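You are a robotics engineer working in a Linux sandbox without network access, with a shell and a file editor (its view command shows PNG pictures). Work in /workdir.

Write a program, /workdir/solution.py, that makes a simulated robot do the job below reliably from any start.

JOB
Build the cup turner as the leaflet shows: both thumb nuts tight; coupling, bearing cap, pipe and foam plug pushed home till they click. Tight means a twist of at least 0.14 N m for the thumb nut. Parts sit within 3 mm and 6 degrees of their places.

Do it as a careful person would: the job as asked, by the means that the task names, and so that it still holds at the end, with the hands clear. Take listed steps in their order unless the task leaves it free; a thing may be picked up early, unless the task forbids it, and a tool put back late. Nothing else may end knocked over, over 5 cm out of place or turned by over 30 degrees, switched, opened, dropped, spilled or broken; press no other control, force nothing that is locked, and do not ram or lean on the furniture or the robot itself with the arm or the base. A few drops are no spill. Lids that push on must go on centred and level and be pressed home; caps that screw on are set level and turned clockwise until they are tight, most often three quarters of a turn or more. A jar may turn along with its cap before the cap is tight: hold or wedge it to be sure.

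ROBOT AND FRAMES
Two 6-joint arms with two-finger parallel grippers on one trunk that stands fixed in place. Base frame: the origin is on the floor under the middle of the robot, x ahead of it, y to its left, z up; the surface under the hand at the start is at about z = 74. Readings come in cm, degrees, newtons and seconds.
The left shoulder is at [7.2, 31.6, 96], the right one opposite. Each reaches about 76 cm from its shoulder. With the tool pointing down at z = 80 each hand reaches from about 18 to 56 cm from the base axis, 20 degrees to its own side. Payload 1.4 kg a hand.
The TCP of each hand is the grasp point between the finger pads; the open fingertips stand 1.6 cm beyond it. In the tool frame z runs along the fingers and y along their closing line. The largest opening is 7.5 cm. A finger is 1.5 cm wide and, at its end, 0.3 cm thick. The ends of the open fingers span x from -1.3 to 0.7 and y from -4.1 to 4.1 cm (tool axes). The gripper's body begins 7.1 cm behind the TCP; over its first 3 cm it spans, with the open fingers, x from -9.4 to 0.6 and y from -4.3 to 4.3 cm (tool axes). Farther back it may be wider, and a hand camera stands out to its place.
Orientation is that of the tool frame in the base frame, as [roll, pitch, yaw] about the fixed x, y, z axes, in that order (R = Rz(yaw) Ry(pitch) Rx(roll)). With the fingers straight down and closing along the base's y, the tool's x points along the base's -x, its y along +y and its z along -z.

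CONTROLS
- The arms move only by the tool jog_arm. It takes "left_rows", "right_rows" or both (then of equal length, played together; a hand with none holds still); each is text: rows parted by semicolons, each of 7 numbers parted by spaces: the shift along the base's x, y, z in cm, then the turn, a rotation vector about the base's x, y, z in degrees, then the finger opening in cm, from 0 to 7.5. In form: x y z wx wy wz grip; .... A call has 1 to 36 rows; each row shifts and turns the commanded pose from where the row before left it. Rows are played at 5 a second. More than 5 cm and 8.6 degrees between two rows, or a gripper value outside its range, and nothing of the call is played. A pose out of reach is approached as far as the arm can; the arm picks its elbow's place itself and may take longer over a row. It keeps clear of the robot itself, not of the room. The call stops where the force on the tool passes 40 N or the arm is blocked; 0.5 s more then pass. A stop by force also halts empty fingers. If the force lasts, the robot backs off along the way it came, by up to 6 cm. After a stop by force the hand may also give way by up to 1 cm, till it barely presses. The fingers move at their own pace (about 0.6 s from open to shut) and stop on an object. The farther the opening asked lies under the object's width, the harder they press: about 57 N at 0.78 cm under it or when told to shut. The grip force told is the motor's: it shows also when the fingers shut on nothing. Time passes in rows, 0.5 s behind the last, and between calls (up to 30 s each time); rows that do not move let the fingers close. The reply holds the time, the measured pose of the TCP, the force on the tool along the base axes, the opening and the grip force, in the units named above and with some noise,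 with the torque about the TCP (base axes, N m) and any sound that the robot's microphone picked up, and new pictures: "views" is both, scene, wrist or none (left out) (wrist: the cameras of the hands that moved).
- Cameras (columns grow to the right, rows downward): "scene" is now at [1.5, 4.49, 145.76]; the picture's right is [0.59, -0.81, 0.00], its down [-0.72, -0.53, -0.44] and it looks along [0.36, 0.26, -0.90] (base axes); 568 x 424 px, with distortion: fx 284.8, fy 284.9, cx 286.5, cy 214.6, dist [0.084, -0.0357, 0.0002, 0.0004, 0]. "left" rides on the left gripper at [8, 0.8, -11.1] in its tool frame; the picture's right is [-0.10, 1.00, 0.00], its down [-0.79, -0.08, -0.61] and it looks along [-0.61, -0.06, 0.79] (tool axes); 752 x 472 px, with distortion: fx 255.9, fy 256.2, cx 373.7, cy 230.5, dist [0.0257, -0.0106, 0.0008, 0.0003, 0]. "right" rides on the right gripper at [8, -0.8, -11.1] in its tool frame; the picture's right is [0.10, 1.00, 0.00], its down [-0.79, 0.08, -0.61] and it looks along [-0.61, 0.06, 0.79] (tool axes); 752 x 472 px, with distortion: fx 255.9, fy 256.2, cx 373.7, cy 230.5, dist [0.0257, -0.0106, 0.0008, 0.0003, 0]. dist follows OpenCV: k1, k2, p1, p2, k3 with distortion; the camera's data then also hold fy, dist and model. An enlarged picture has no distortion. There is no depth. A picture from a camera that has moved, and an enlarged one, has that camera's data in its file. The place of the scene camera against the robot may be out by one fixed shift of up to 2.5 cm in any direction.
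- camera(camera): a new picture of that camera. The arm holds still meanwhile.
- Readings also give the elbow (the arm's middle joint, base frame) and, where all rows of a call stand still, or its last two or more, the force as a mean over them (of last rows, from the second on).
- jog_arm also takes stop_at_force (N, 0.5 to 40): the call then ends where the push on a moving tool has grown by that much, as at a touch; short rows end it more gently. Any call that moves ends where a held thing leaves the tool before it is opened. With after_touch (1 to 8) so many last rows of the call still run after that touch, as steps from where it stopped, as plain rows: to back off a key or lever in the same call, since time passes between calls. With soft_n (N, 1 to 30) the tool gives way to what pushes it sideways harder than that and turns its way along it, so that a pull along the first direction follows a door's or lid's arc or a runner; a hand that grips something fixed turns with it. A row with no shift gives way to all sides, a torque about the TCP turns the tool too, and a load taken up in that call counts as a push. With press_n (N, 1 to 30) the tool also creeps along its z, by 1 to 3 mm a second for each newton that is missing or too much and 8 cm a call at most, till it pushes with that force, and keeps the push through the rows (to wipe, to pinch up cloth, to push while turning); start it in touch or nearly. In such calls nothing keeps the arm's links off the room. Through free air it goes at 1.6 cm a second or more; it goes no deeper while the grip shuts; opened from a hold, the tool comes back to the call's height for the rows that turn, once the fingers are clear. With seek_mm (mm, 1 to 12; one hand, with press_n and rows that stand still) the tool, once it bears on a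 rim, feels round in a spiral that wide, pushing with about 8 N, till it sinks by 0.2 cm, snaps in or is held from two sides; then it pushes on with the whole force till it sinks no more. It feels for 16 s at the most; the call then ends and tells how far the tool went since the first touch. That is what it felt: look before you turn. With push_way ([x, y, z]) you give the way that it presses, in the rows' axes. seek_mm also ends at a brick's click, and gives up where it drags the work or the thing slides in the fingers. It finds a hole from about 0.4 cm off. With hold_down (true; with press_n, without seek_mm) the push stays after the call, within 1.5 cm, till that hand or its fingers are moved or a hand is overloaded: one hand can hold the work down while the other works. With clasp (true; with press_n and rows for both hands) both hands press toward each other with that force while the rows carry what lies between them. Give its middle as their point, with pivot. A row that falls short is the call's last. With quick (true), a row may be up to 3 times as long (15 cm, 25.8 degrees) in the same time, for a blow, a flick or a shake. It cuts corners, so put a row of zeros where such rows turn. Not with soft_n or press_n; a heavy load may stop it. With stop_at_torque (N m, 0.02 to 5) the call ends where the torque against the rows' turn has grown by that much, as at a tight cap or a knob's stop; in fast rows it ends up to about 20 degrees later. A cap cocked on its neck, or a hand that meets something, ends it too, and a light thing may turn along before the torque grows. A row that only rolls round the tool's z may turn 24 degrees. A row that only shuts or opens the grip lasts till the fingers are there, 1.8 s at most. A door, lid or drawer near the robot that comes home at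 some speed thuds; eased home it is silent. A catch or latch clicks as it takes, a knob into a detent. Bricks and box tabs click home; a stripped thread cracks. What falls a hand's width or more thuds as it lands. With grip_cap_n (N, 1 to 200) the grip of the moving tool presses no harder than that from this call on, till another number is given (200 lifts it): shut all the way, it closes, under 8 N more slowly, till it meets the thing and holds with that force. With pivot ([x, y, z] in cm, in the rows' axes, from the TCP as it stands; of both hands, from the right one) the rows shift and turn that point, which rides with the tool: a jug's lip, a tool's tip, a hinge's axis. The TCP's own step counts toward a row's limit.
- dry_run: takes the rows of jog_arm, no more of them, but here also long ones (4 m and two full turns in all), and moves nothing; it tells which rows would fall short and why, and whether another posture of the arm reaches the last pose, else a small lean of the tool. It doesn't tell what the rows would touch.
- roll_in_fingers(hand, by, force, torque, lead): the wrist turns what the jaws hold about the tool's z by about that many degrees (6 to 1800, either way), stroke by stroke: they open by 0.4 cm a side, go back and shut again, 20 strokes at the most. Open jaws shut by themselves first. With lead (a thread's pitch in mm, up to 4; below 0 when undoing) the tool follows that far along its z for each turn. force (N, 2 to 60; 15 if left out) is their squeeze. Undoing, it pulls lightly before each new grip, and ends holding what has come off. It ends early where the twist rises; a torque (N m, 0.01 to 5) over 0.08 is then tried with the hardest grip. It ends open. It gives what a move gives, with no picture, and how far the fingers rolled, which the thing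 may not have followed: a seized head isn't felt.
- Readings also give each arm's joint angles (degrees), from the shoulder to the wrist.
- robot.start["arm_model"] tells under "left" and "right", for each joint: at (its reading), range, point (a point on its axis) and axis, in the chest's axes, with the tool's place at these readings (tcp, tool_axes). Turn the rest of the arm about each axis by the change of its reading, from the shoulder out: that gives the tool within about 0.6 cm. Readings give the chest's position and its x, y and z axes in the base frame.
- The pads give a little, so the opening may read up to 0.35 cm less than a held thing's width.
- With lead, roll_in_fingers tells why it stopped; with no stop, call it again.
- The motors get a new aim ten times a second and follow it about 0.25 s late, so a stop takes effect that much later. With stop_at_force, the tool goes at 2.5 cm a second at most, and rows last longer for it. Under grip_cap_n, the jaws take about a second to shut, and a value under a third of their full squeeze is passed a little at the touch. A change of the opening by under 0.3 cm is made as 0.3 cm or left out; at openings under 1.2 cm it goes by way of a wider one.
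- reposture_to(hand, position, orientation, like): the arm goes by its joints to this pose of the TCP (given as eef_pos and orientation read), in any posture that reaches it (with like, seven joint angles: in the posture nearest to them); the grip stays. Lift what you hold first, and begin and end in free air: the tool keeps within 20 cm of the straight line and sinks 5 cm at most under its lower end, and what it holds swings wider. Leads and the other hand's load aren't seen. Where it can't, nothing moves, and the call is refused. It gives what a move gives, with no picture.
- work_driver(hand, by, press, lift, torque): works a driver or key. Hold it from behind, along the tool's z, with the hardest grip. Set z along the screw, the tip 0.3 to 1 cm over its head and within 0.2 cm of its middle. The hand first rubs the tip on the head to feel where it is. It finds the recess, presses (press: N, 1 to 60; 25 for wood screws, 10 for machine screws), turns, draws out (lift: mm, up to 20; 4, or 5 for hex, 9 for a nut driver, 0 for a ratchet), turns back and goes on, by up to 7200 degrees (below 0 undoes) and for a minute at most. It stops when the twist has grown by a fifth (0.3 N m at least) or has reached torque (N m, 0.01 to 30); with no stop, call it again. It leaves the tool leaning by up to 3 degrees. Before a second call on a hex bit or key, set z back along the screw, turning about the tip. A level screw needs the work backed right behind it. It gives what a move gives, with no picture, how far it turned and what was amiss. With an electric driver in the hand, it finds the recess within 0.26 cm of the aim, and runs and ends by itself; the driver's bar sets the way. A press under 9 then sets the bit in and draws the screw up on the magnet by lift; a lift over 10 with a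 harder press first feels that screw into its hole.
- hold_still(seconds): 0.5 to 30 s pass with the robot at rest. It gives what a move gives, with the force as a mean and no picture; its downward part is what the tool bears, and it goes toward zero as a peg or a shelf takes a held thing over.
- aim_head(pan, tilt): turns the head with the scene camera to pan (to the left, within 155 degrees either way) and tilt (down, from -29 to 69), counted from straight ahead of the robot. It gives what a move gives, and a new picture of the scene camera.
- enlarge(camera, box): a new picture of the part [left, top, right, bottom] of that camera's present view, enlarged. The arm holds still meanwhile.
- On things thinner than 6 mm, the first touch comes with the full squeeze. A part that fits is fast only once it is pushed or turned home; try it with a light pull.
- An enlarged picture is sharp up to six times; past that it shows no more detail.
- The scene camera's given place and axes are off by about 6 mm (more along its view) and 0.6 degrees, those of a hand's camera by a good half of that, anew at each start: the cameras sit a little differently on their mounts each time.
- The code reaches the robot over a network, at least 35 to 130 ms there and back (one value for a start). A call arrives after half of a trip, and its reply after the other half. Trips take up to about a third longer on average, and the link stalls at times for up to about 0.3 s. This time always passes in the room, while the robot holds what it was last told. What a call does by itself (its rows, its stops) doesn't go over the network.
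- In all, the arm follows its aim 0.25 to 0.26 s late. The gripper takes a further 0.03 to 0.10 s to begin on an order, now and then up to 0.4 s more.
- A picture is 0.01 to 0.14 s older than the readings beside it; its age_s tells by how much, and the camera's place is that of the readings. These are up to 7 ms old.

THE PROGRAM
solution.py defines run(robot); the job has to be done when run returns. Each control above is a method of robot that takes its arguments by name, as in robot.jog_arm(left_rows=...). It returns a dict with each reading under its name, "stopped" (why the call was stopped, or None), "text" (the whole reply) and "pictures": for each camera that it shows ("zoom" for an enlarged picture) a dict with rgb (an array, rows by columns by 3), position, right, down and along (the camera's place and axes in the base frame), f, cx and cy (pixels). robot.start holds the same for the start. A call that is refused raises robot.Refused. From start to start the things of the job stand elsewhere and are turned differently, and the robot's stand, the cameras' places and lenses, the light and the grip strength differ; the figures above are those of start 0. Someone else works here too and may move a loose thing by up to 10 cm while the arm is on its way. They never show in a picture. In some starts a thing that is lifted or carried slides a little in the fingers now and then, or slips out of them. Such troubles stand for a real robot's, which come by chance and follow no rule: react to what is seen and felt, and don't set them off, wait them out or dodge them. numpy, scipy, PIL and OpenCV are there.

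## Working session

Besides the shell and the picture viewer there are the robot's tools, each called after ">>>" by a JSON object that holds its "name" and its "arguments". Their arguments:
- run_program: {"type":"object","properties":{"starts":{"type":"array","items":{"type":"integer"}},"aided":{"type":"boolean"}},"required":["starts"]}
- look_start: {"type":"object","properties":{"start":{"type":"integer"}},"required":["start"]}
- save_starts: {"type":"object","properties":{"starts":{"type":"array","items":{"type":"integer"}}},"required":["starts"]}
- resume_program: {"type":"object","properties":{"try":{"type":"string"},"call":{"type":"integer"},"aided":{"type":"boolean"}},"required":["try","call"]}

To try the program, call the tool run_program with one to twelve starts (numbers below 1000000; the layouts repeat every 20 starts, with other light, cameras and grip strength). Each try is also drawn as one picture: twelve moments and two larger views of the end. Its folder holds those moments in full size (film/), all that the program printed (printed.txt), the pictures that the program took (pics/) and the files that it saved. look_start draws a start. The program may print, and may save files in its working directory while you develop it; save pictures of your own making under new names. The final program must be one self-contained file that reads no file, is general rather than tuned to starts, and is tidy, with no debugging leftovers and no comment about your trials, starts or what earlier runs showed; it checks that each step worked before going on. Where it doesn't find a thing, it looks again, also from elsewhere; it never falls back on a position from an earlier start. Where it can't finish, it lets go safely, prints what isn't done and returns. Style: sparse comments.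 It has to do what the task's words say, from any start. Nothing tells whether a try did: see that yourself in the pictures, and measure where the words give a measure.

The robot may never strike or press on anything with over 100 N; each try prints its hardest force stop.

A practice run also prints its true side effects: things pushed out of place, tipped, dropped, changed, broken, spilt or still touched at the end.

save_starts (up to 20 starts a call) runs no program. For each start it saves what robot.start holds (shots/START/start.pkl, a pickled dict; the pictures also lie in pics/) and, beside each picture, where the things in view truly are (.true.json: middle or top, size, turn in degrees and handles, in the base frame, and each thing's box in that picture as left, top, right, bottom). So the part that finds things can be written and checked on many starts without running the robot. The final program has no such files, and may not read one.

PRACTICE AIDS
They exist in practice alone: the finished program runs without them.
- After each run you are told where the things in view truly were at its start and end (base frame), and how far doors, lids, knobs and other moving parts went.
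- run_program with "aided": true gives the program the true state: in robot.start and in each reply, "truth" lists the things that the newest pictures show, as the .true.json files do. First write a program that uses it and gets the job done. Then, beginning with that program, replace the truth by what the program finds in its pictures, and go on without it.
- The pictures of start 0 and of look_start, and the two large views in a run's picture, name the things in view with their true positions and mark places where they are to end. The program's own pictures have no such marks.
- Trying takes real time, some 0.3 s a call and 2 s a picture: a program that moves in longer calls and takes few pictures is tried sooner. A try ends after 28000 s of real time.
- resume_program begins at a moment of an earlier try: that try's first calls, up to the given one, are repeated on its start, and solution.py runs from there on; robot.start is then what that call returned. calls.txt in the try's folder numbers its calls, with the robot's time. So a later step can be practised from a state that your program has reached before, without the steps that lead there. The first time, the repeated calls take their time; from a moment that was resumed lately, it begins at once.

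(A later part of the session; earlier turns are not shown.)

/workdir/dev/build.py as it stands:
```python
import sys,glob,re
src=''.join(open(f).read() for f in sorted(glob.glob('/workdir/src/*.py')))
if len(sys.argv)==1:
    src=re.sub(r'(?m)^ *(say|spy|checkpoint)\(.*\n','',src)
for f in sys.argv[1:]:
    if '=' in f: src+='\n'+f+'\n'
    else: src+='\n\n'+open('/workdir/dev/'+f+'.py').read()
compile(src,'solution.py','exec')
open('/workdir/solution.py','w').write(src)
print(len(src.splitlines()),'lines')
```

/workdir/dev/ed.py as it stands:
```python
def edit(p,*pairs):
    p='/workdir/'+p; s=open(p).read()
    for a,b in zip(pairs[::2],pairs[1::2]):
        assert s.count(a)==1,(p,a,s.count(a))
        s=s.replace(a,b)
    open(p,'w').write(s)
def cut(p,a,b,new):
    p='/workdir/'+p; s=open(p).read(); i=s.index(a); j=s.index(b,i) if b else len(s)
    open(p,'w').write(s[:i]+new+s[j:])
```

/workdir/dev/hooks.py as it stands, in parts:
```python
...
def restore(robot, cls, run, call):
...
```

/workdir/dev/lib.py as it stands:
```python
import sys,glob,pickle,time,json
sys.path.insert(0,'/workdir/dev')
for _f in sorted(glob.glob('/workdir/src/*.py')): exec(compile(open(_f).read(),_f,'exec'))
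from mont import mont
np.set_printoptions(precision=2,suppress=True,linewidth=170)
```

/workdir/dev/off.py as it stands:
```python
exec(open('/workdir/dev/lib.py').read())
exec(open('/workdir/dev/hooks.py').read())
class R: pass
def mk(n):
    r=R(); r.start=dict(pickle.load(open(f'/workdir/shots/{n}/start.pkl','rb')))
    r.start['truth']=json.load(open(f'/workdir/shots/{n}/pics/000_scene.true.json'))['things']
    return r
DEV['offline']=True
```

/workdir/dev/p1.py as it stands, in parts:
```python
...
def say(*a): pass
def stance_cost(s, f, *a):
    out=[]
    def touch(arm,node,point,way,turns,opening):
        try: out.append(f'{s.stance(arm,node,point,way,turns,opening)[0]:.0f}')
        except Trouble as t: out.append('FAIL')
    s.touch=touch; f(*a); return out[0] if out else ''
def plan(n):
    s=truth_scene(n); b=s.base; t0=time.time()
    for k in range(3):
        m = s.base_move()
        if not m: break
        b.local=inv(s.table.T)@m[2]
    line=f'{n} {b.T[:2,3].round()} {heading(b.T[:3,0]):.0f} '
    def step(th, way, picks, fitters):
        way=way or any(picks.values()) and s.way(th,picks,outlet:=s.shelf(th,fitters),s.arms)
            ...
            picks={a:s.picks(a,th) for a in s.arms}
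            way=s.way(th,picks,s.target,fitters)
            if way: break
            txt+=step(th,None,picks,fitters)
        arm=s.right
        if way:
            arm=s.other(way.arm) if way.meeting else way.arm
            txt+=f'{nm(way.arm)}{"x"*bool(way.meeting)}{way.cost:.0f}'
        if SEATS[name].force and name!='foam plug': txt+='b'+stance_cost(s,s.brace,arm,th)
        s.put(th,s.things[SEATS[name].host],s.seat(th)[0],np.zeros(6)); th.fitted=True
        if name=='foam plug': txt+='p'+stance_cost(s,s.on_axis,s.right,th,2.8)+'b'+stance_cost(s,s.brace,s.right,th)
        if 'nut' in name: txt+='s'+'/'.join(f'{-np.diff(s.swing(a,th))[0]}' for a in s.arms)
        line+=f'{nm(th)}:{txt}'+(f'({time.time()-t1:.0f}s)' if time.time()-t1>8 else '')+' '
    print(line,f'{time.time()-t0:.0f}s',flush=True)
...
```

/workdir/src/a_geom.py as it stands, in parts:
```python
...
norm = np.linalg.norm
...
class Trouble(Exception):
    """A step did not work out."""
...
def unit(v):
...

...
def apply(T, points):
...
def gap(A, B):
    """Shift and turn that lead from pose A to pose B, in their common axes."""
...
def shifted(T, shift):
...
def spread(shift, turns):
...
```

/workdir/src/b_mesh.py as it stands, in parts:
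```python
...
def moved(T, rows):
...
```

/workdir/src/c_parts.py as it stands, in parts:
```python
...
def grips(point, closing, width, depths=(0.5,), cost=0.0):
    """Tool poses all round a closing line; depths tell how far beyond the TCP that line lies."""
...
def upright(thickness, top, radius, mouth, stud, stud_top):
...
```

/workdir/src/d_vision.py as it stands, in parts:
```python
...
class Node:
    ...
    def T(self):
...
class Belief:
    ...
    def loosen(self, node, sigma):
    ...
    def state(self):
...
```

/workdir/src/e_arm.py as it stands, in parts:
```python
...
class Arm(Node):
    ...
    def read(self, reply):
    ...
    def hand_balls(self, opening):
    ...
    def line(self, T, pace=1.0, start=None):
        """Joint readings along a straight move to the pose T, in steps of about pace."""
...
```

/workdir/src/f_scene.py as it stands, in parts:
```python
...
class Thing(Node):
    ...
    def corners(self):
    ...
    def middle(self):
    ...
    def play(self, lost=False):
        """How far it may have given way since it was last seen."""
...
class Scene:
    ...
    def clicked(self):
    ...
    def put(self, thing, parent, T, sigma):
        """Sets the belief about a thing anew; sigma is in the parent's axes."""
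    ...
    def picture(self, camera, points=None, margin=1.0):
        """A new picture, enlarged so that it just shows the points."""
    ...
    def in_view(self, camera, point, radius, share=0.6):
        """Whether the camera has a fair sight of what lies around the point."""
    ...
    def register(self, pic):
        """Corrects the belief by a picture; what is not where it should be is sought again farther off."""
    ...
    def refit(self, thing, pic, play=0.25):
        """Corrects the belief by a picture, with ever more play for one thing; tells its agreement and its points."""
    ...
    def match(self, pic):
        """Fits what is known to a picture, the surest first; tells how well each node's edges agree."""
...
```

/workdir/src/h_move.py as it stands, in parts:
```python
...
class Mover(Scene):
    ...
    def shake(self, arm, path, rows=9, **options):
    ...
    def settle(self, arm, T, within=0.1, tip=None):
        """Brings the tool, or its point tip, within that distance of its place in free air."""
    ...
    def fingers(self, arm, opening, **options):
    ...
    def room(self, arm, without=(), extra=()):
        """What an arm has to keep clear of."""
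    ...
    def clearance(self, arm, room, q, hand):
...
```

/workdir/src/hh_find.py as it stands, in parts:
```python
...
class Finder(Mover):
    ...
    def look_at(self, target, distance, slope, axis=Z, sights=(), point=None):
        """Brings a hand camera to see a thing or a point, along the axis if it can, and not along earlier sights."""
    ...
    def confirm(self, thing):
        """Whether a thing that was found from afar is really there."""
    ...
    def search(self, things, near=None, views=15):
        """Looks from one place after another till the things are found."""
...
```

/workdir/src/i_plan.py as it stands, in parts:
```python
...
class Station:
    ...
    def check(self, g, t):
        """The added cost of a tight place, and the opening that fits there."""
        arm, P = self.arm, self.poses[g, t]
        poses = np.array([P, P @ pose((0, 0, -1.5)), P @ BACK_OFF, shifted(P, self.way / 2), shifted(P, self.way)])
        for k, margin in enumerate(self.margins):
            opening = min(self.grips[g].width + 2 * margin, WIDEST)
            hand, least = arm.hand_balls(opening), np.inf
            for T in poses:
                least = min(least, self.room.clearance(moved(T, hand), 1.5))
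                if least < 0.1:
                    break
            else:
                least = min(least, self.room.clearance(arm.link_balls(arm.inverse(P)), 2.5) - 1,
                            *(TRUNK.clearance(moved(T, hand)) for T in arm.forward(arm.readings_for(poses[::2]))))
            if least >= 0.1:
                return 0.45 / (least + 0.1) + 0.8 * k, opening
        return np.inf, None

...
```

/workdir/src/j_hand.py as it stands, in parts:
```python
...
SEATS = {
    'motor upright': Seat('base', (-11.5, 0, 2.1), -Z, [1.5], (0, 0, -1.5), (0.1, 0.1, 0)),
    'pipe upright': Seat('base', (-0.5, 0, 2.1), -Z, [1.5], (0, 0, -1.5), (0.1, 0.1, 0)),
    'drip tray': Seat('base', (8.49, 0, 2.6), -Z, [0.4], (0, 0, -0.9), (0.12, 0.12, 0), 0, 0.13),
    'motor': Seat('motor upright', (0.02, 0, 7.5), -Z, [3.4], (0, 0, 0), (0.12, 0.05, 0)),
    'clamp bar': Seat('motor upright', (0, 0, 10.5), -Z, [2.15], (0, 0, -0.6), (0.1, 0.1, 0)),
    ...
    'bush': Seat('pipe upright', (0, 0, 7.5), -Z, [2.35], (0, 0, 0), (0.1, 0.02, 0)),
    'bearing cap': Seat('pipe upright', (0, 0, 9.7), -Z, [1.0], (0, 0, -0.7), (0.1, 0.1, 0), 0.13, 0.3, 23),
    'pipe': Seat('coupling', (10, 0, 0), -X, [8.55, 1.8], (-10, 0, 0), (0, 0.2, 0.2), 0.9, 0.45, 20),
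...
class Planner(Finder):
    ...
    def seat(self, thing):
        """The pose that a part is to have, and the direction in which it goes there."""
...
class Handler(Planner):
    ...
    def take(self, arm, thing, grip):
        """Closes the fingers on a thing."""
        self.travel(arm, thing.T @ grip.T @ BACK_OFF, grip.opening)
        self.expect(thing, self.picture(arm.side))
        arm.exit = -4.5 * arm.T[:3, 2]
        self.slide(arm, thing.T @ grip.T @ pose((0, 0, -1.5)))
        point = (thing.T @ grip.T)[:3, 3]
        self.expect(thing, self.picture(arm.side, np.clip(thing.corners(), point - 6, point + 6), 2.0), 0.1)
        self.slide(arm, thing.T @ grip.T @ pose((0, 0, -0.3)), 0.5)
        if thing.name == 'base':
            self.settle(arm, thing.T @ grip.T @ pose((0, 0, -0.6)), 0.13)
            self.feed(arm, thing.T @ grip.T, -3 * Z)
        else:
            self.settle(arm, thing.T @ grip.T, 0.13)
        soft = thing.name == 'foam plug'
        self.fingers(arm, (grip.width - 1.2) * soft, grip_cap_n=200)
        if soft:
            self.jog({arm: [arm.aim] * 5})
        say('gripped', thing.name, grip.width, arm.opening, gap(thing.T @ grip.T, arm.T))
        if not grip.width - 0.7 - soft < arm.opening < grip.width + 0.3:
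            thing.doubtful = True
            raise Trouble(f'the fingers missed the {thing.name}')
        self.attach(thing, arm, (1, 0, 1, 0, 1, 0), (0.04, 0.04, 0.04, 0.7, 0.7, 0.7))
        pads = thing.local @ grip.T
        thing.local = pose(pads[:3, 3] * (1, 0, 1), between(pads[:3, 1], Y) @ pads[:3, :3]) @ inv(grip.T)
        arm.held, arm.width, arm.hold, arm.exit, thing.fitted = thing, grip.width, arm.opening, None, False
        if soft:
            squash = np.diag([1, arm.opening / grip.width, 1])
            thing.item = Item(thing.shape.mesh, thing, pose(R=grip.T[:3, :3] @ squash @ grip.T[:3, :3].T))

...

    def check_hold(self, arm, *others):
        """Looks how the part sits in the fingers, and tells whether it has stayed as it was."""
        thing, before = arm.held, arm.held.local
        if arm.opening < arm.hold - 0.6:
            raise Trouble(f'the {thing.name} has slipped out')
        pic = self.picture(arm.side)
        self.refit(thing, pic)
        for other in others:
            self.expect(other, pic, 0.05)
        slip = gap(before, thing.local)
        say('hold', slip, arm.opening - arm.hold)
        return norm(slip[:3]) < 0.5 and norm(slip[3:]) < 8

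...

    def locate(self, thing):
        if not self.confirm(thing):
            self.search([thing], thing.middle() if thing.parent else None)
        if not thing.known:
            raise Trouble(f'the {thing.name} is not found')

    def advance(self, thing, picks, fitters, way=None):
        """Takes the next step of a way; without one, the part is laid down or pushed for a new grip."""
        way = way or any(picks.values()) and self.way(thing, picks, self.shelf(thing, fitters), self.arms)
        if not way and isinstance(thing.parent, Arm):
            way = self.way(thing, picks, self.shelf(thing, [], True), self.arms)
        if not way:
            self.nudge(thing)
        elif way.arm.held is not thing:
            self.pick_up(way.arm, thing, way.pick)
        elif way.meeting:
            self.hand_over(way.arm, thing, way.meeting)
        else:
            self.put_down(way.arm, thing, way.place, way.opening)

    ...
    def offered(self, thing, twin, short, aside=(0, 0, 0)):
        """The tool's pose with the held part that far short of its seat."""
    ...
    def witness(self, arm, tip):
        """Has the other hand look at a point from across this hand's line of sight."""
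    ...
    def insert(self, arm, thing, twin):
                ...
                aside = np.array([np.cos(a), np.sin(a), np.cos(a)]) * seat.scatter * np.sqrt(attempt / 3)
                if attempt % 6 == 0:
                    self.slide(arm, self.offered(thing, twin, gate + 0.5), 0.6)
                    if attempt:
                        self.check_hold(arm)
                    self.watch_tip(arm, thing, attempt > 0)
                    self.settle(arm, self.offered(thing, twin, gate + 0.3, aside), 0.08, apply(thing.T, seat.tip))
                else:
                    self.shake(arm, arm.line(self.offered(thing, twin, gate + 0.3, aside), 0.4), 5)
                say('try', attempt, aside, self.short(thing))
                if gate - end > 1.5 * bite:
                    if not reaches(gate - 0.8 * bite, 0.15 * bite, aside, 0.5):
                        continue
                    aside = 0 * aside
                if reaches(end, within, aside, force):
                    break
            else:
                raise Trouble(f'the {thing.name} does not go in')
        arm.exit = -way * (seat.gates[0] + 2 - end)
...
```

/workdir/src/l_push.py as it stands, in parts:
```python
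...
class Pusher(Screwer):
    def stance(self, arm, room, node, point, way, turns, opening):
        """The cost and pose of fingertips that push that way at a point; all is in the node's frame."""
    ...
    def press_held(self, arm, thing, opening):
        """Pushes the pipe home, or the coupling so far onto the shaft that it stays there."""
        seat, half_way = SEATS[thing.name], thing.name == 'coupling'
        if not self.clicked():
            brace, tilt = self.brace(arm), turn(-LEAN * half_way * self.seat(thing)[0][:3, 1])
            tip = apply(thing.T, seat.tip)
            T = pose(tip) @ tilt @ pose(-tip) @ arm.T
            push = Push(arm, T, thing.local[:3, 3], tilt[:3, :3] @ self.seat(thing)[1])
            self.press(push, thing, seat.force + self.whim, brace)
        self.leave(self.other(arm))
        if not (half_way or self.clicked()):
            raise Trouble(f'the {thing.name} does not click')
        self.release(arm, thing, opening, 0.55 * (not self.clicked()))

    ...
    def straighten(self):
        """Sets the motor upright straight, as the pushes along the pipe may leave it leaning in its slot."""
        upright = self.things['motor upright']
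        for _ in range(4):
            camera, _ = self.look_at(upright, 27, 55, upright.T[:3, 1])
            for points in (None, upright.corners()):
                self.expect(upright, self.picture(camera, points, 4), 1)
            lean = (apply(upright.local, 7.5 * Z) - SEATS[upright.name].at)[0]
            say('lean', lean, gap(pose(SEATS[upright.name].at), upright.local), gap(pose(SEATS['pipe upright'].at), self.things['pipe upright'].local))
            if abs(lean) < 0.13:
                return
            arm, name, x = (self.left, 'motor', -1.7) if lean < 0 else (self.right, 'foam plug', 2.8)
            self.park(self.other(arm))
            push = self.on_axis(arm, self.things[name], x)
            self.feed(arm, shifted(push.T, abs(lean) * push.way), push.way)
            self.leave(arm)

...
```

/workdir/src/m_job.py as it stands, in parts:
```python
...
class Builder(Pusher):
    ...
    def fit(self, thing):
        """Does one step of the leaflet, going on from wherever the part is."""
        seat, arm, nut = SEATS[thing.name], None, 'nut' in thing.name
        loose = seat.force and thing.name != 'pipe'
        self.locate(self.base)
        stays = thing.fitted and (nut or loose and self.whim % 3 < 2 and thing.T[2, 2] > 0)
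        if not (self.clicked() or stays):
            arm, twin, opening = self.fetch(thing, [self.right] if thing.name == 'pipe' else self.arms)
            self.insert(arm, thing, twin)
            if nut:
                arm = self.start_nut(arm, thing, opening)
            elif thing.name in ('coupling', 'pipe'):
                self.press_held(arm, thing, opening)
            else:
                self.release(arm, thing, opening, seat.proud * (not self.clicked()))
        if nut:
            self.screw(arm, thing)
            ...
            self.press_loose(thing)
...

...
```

View /tmp/m.png

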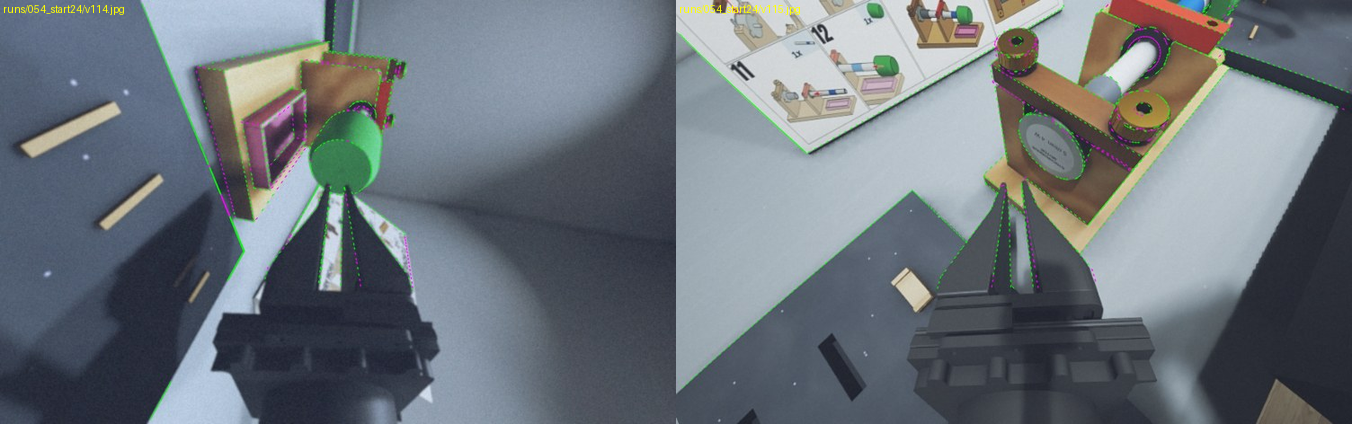

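```bash
cd /workdir; export OMP_NUM_THREADS=1 OPENBLAS_NUM_THREADS=1
python - <<'E'
exec(open('/workdir/dev/ed.py').read())
edit('src/j_hand.py',
"-Z, [1.0], (0, 0, -0.7), (0.1, 0.1, 0), 0.13, 0.3, 23)","-Z, [1.0], (0, 0, 0), (0.1, 0.12, 0), 0.13, 0.3, 23)",
'''            thing.doubtful = True
            raise Trouble(f'the fingers missed''','''            thing.doubtful = not (thing.fitted or isinstance(thing.parent, Arm))
            raise Trouble(f'the fingers missed''',
'''    def check_hold(self, arm, *others):''','''    def weigh_hold(self, arm, own, before):
        """Settles with a second camera whether a part whose edges fit poorly has slid down in the fingers."""
        thing, camera = arm.held, 'scene'
        if not self.in_view(camera, thing.middle(), thing.shape.mesh.radius, 0.4):
            self.witness(arm, thing.middle())
            camera = self.other(arm).side
        pics = [own] + [self.picture(camera, thing.corners(), 3)] * self.in_view(camera, thing.middle(), 2)
        down, start, found = unit(-arm.T[2, :3] * (1, 0, 1)), self.belief.state(), []
        slides = np.arange(0, min(1.2 * thing.shape.mesh.radius, 3.1), 0.6)
        for local in [thing.local] + [shifted(before, slide * down) for slide in slides]:
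            self.belief.restore(start)
            thing.local = local
            self.belief.loosen(thing, thing.play())
            scores = [self.match(pic).get(thing, (0.3, 0))[0] for pic in pics]
            found.append((np.mean(scores) - 0.03 * norm(gap(before, thing.local)[:3]), self.belief.state()))
            say('      weigh', camera, gap(before, thing.local), scores)
        self.belief.restore(max(found, key=lambda entry: entry[0])[1])

    def check_hold(self, arm, *others):''',
'''        self.refit(thing, pic)
        for other in others:''','''        if self.refit(thing, pic)[0] < 0.47 or norm(gap(before, thing.local)[:3]) > 0.5:
            self.weigh_hold(arm, pic, before)
        for other in others:''',
'''    def locate(self, thing):
        if not self.confirm(thing):
''','''    def find_at_seat(self, thing):
        """Whether a part that was lost close to its seat has stayed there."""
        if thing.name not in SEATS or thing.parent is None:
            return False
        (T, way), seat, last = self.seat(thing), SEATS[thing.name], thing.T
        if norm((last - T)[:3, 3]) < seat.gates[0] + 4 and T[2, 3] > self.table.T[2, 3] + 5:
            camera, _ = self.look_at(thing, 24, 50, point=T[:3, 3] + 3 * Z)
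            self.register(self.picture(camera))
            pic = self.picture(camera, apply(T, thing.shape.mesh.corners), 2)
            for short in (seat.proud, seat.gates[-1]):
                self.put(thing, self.things[seat.host], shifted(T, -short * way), spread(0.15, 2))
                score, count = self.refit(thing, pic)
                if score > 0.5 and count > 40 and norm((thing.T - T)[:3, 3]) < short + 0.5:
                    thing.fitted = True
                    return True
            self.put(thing, self.table, last, spread(0, 0))
            thing.known = False
        return False

    def locate(self, thing):
        if not (self.confirm(thing) or self.find_at_seat(thing)):
''',
'''                    self.shake(arm, arm.line(self.offered(thing, twin, gate + 0.3, aside), 0.4), 5)
''','''                    self.shake(arm, arm.line(self.offered(thing, twin, gate + 0.3, aside), 0.4), 5)
                    self.settle(arm, self.offered(thing, twin, gate + 0.3, aside), 0.16, apply(thing.T, seat.tip))
''')
edit('src/m_job.py','''        stays = thing.fitted and''','''        if not self.clicked():
            self.locate(thing)
        stays = thing.fitted and''')
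edit('src/l_push.py','self.look_at(upright, 27, 55, upright.T[:3, 1])','self.look_at(upright, 22, 50, upright.T[:3, 1], point=apply(upright.T, 12 * Z))')
edit('src/i_plan.py','''        for k, margin in enumerate(self.margins):
''','''        if self.room.clearance(moved(P, arm.hand_balls(self.grips[g].width)), 1.5) < 0.05:
            return np.inf, None
        for k, margin in enumerate(self.margins):
''')
s=open('dev/p1.py').read()
a=s.index('def stance_cost'); b=s.index('def plan(n)')
s=s[:a]+'''def stance_cost(s, f, *a):
    out=[]
    def touch(arms,node,point,way,turns,opening):
        c=min(s.stance(arm,s.room(arm,arms),node,point,way,turns,opening)[0] for arm in arms); out.append(f'{c:.0f}')
        if c==np.inf: raise Trouble('x')
    s.touch=touch
    with contextlib.suppress(Trouble): f(*a)
    return '/'.join(out)
'''+s[b:]
s=s.replace("if SEATS[name].force and name!='foam plug': txt+='b'+stance_cost(s,s.brace,arm,th)","if name in ('coupling','pipe'): txt+='b'+stance_cost(s,s.brace,arm)").replace("s.brace,s.right,th)","s.brace,s.right)")
open('dev/p1.py','w').write(s)
E
(timeout 570 python dev/p1.py 0 1 2 3 4 5 6 7 8 9 > /tmp/a.txt 2>&1 &  timeout 570 python dev/p1.py 10 11 12 13 14 15 16 17 18 19 > /tmp/b.txt 2>&1; wait); cat /tmp/a.txt /tmp/b.txt
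```

```text
0 [32. 30.] -90 MU:L2 PU:L1 tray:L5 motor:L2 bar:L8 n1:L3s230/0 n2:L4s235/0 coup:L7b6 bush:L2 cap:shelfLx22[52.  0.],L7(8s) pipe:R9b7 foam:L6p4b7  22s
1 [38.  9.] -90 MU:L1 PU:L1 tray:R5 motor:L2 bar:L4 n1:L4s230/0 n2:L4s230/0 coup:R9b4 bush:R2 cap:Lx16 pipe:R8b4 foam:R6p4b4  18s
2 [37. 10.] -90 EARLY n2:nudgeL[ 3. -1.], EARLY n2:shelfL6[48. 24.], MU:L1 PU:L1 tray:R4 motor:L2 bar:L4 n1:L3s230/0 n2:L3s235/0 coup:R9b4 bush:R2 cap:Lx16 pipe:R8b4 foam:R6p4b4  72s
3 [39. 18.] -90 MU:L1 PU:L1 tray:L3 motor:L2 bar:L4 n1:L3s230/0 n2:L3s230/0 coup:L8b5 bush:L3 cap:Lx20 pipe:R8b6 foam:L6p4b6  18s
4 [34. 29.] -90 MU:L1 PU:L1 tray:L5 motor:L2 bar:L4 n1:L3s230/0 n2:L3s235/0 coup:L7b6 bush:L2 cap:shelfLx23[52. -4.],L8(8s) pipe:R9b6 foam:L6p4b6  26s
5 [32. 20.] -90 EARLY n2:shelfL6[44. 18.], MU:L1 PU:L1 tray:R5 motor:L2 bar:L4 n1:L3s235/0 n2:L3s240/0 coup:L8b4 bush:R3 cap:Lx19 pipe:R8b5 foam:L6p4b5  30s
6 [36. 25.] -96 MU:L3 PU:L1 tray:L3 motor:L2 bar:L5 n1:L7s230/0 n2:Lx18s235/0 coup:L9b5 bush:L3 cap:L5 pipe:R9b6 foam:L6p4b6  10s
7 [30. 21.] -90 MU:L1 PU:L1 tray:L3 motor:L2 bar:L4 n1:L3s235/0 n2:L3s240/0 coup:R11b6 bush:L3 cap:shelfLx18[32. -4.],L4(22s) pipe:R9b6 foam:L6p4b6  42s
8 [38. 14.] -95 MU:L1 PU:L1 tray:R4 motor:L2 bar:L4 n1:Lx17s225/0 n2:L5s235/0 coup:R10b5 bush:R3 cap:Lx18 pipe:R8b5 foam:L6p4b5  19s
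9 [39. 25.] -79 EARLY n2:shelfLx17[32. 12.], MU:L1 PU:L1 tray:L3 motor:L2 bar:L4 n1:L3s230/0 n2:L3s235/0 coup:L7b6 bush:L3 cap:shelfLx18[26. -8.],L4(14s) pipe:R8b5 foam:L6p5b5  46s
10 [38. 11.] -90 MU:L1 PU:L1 tray:R3 motor:L2 bar:L4 n1:L5s230/0 n2:L3s230/0 coup:R9b4 bush:R2 cap:Lx16 pipe:R8b4 foam:R6p4b4  14s
11 [38. 14.] -90 MU:L1 PU:L1 tray:R6 motor:L2 bar:L4 n1:L3s230/0 n2:L3s235/0 coup:R10b4 bush:R3 cap:Lx17 pipe:R8b4 foam:L6p4b4  17s
12 [39. 20.] -86 MU:L1 PU:L1 tray:L3 motor:L2 bar:L4 n1:L3s230/0 n2:L3s235/0 coup:shelfR11[ 30. -14.],L7b5(10s) bush:L4 cap:shelfLx19[32. -6.],L4(18s) pipe:R8b5 foam:L6p4b5  41s
13 [46. 19.] -90 MU:L3 PU:L1 tray:L3 motor:L2 bar:L4 n1:L3s230/0 n2:L3s230/0 coup:shelfR10[34. -4.],L7b6 bush:R5 cap:nudgeL[-6. -3.],Lx20 pipe:R8b5 foam:L6p4b5  23s
14 [34. 29.] -90 MU:L3 PU:L1 tray:L3 motor:L2 bar:L4 n1:L3s235/0 n2:L3s235/0 coup:L7b6 bush:L2 cap:shelfLx18[30. -6.],L4(18s) pipe:R9b6 foam:L6p4b6  33s
15 [44. 17.] -90 EARLY n2:shelfLx17[ 34. -18.], MU:L1 PU:L1 tray:L3 motor:L2 bar:L4 n1:L3s225/0 n2:L5s235/0 coup:shelfR11[36. -4.],L7b5 bush:R5 cap:Lx20 pipe:R8b5 foam:L6p4b5  32s
16 [41. 10.] -93 MU:L1 PU:L1 tray:L4 motor:L2 bar:L4 n1:L4s225/0 n2:L3s230/0 coup:R10b4 bush:R3 cap:Lx16 pipe:R8b4 foam:R6p4b4  18s
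17 [34. 29.] -90 MU:L3 PU:L1 tray:L3 motor:L2 bar:L4 n1:shelfLx18[28.  6.],L3s230/0(23s) n2:L3s235/0 coup:L7b6 bush:L2 cap:shelfLx20[30.  2.],L4(19s) pipe:R9b6 foam:L6p4b6  57s
18 [39. 23.] -95 MU:L1 PU:L1 tray:L5 motor:L2 bar:L4 n1:L3s230/0 n2:L4s230/0 coup:L7b5 bush:L2 cap:shelfLx22[54. -6.],L8(8s) pipe:R9b6 foam:L6p4b6  19s
19 [41. 22.] -90 MU:L1 PU:L1 tray:L3 motor:L2 bar:L4 n1:L3s230/0 n2:L3s230/0 coup:L8b5 bush:R6 cap:Lx26 pipe:R8b5 foam:L6p4b5  24s
```

```bash
cd /workdir; export OMP_NUM_THREADS=1 OPENBLAS_NUM_THREADS=1
python - <<'E'
exec(open('/workdir/dev/ed.py').read())
cut('src/j_hand.py','    def find_at_seat','    def advance','''    def find_at_seat(self, thing):
        """Looks whether a part that was lost close to its seat has stayed there."""
        (T, way), seat, last = self.seat(thing), SEATS[thing.name], thing.T
        if norm((last - T)[:3, 3]) < seat.gates[0] + 4 and T[2, 3] > self.table.T[2, 3] + 5:
            camera, _ = self.look_at(thing, 24, 50, point=T[:3, 3] + 3 * Z)
            self.register(self.picture(camera))
            pic = self.picture(camera, apply(T, thing.shape.mesh.corners), 2)
            for short in (seat.proud, seat.gates[-1]):
                self.put(thing, self.things[seat.host], shifted(T, -short * way), spread(0.15, 2))
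                score, count = self.refit(thing, pic)
                if score > 0.5 and count > 40 and norm((thing.T - T)[:3, 3]) < short + 0.5:
                    thing.fitted = True
                    return
            self.put(thing, self.table, last, spread(0, 0))
            thing.known = False

    def locate(self, thing):
        if not self.confirm(thing) and thing.parent and thing.name in SEATS:
            with contextlib.suppress(Trouble):
                self.find_at_seat(thing)
        if not thing.known:
            self.search([thing], thing.middle() if thing.parent else None)
        if not thing.known:
            raise Trouble(f'the {thing.name} is not found')

''')
E
cat > dev/e7.py <<'E'
# smoke test of the new code with a stub picture source
exec(open('/workdir/dev/off.py').read())
s=restore(None, Builder, '054_start24', 616)
s.travel=lambda *a: None; s.park=lambda *a: None
print(s.look_at(s.things['motor upright'], 22, 50, s.things['motor upright'].T[:3, 1], point=apply(s.things['motor upright'].T, 12 * Z)))
for n in ('bearing cap','bush','first nut','coupling'):
    T=s.seat(s.things[n])[0]
    try: print(n,s.look_at(s.things[n], 24, 50, point=T[:3, 3] + 3 * Z))
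    except Trouble as t: print(n,t)
E
python dev/e7.py; python dev/build.py hooks t8 MAXT=6 MAXS=3400
```

```text
('left', array([ 0.79,  0.  , -0.62]))
bearing cap ('left', array([ 0.74, -0.27, -0.62]))
bush ('left', array([ 0.7 ,  0.25, -0.67]))
first nut ('left', array([ 0.74,  0.27, -0.62]))
coupling ('left', array([ 0.57,  0.48, -0.67]))
2966 lines
```

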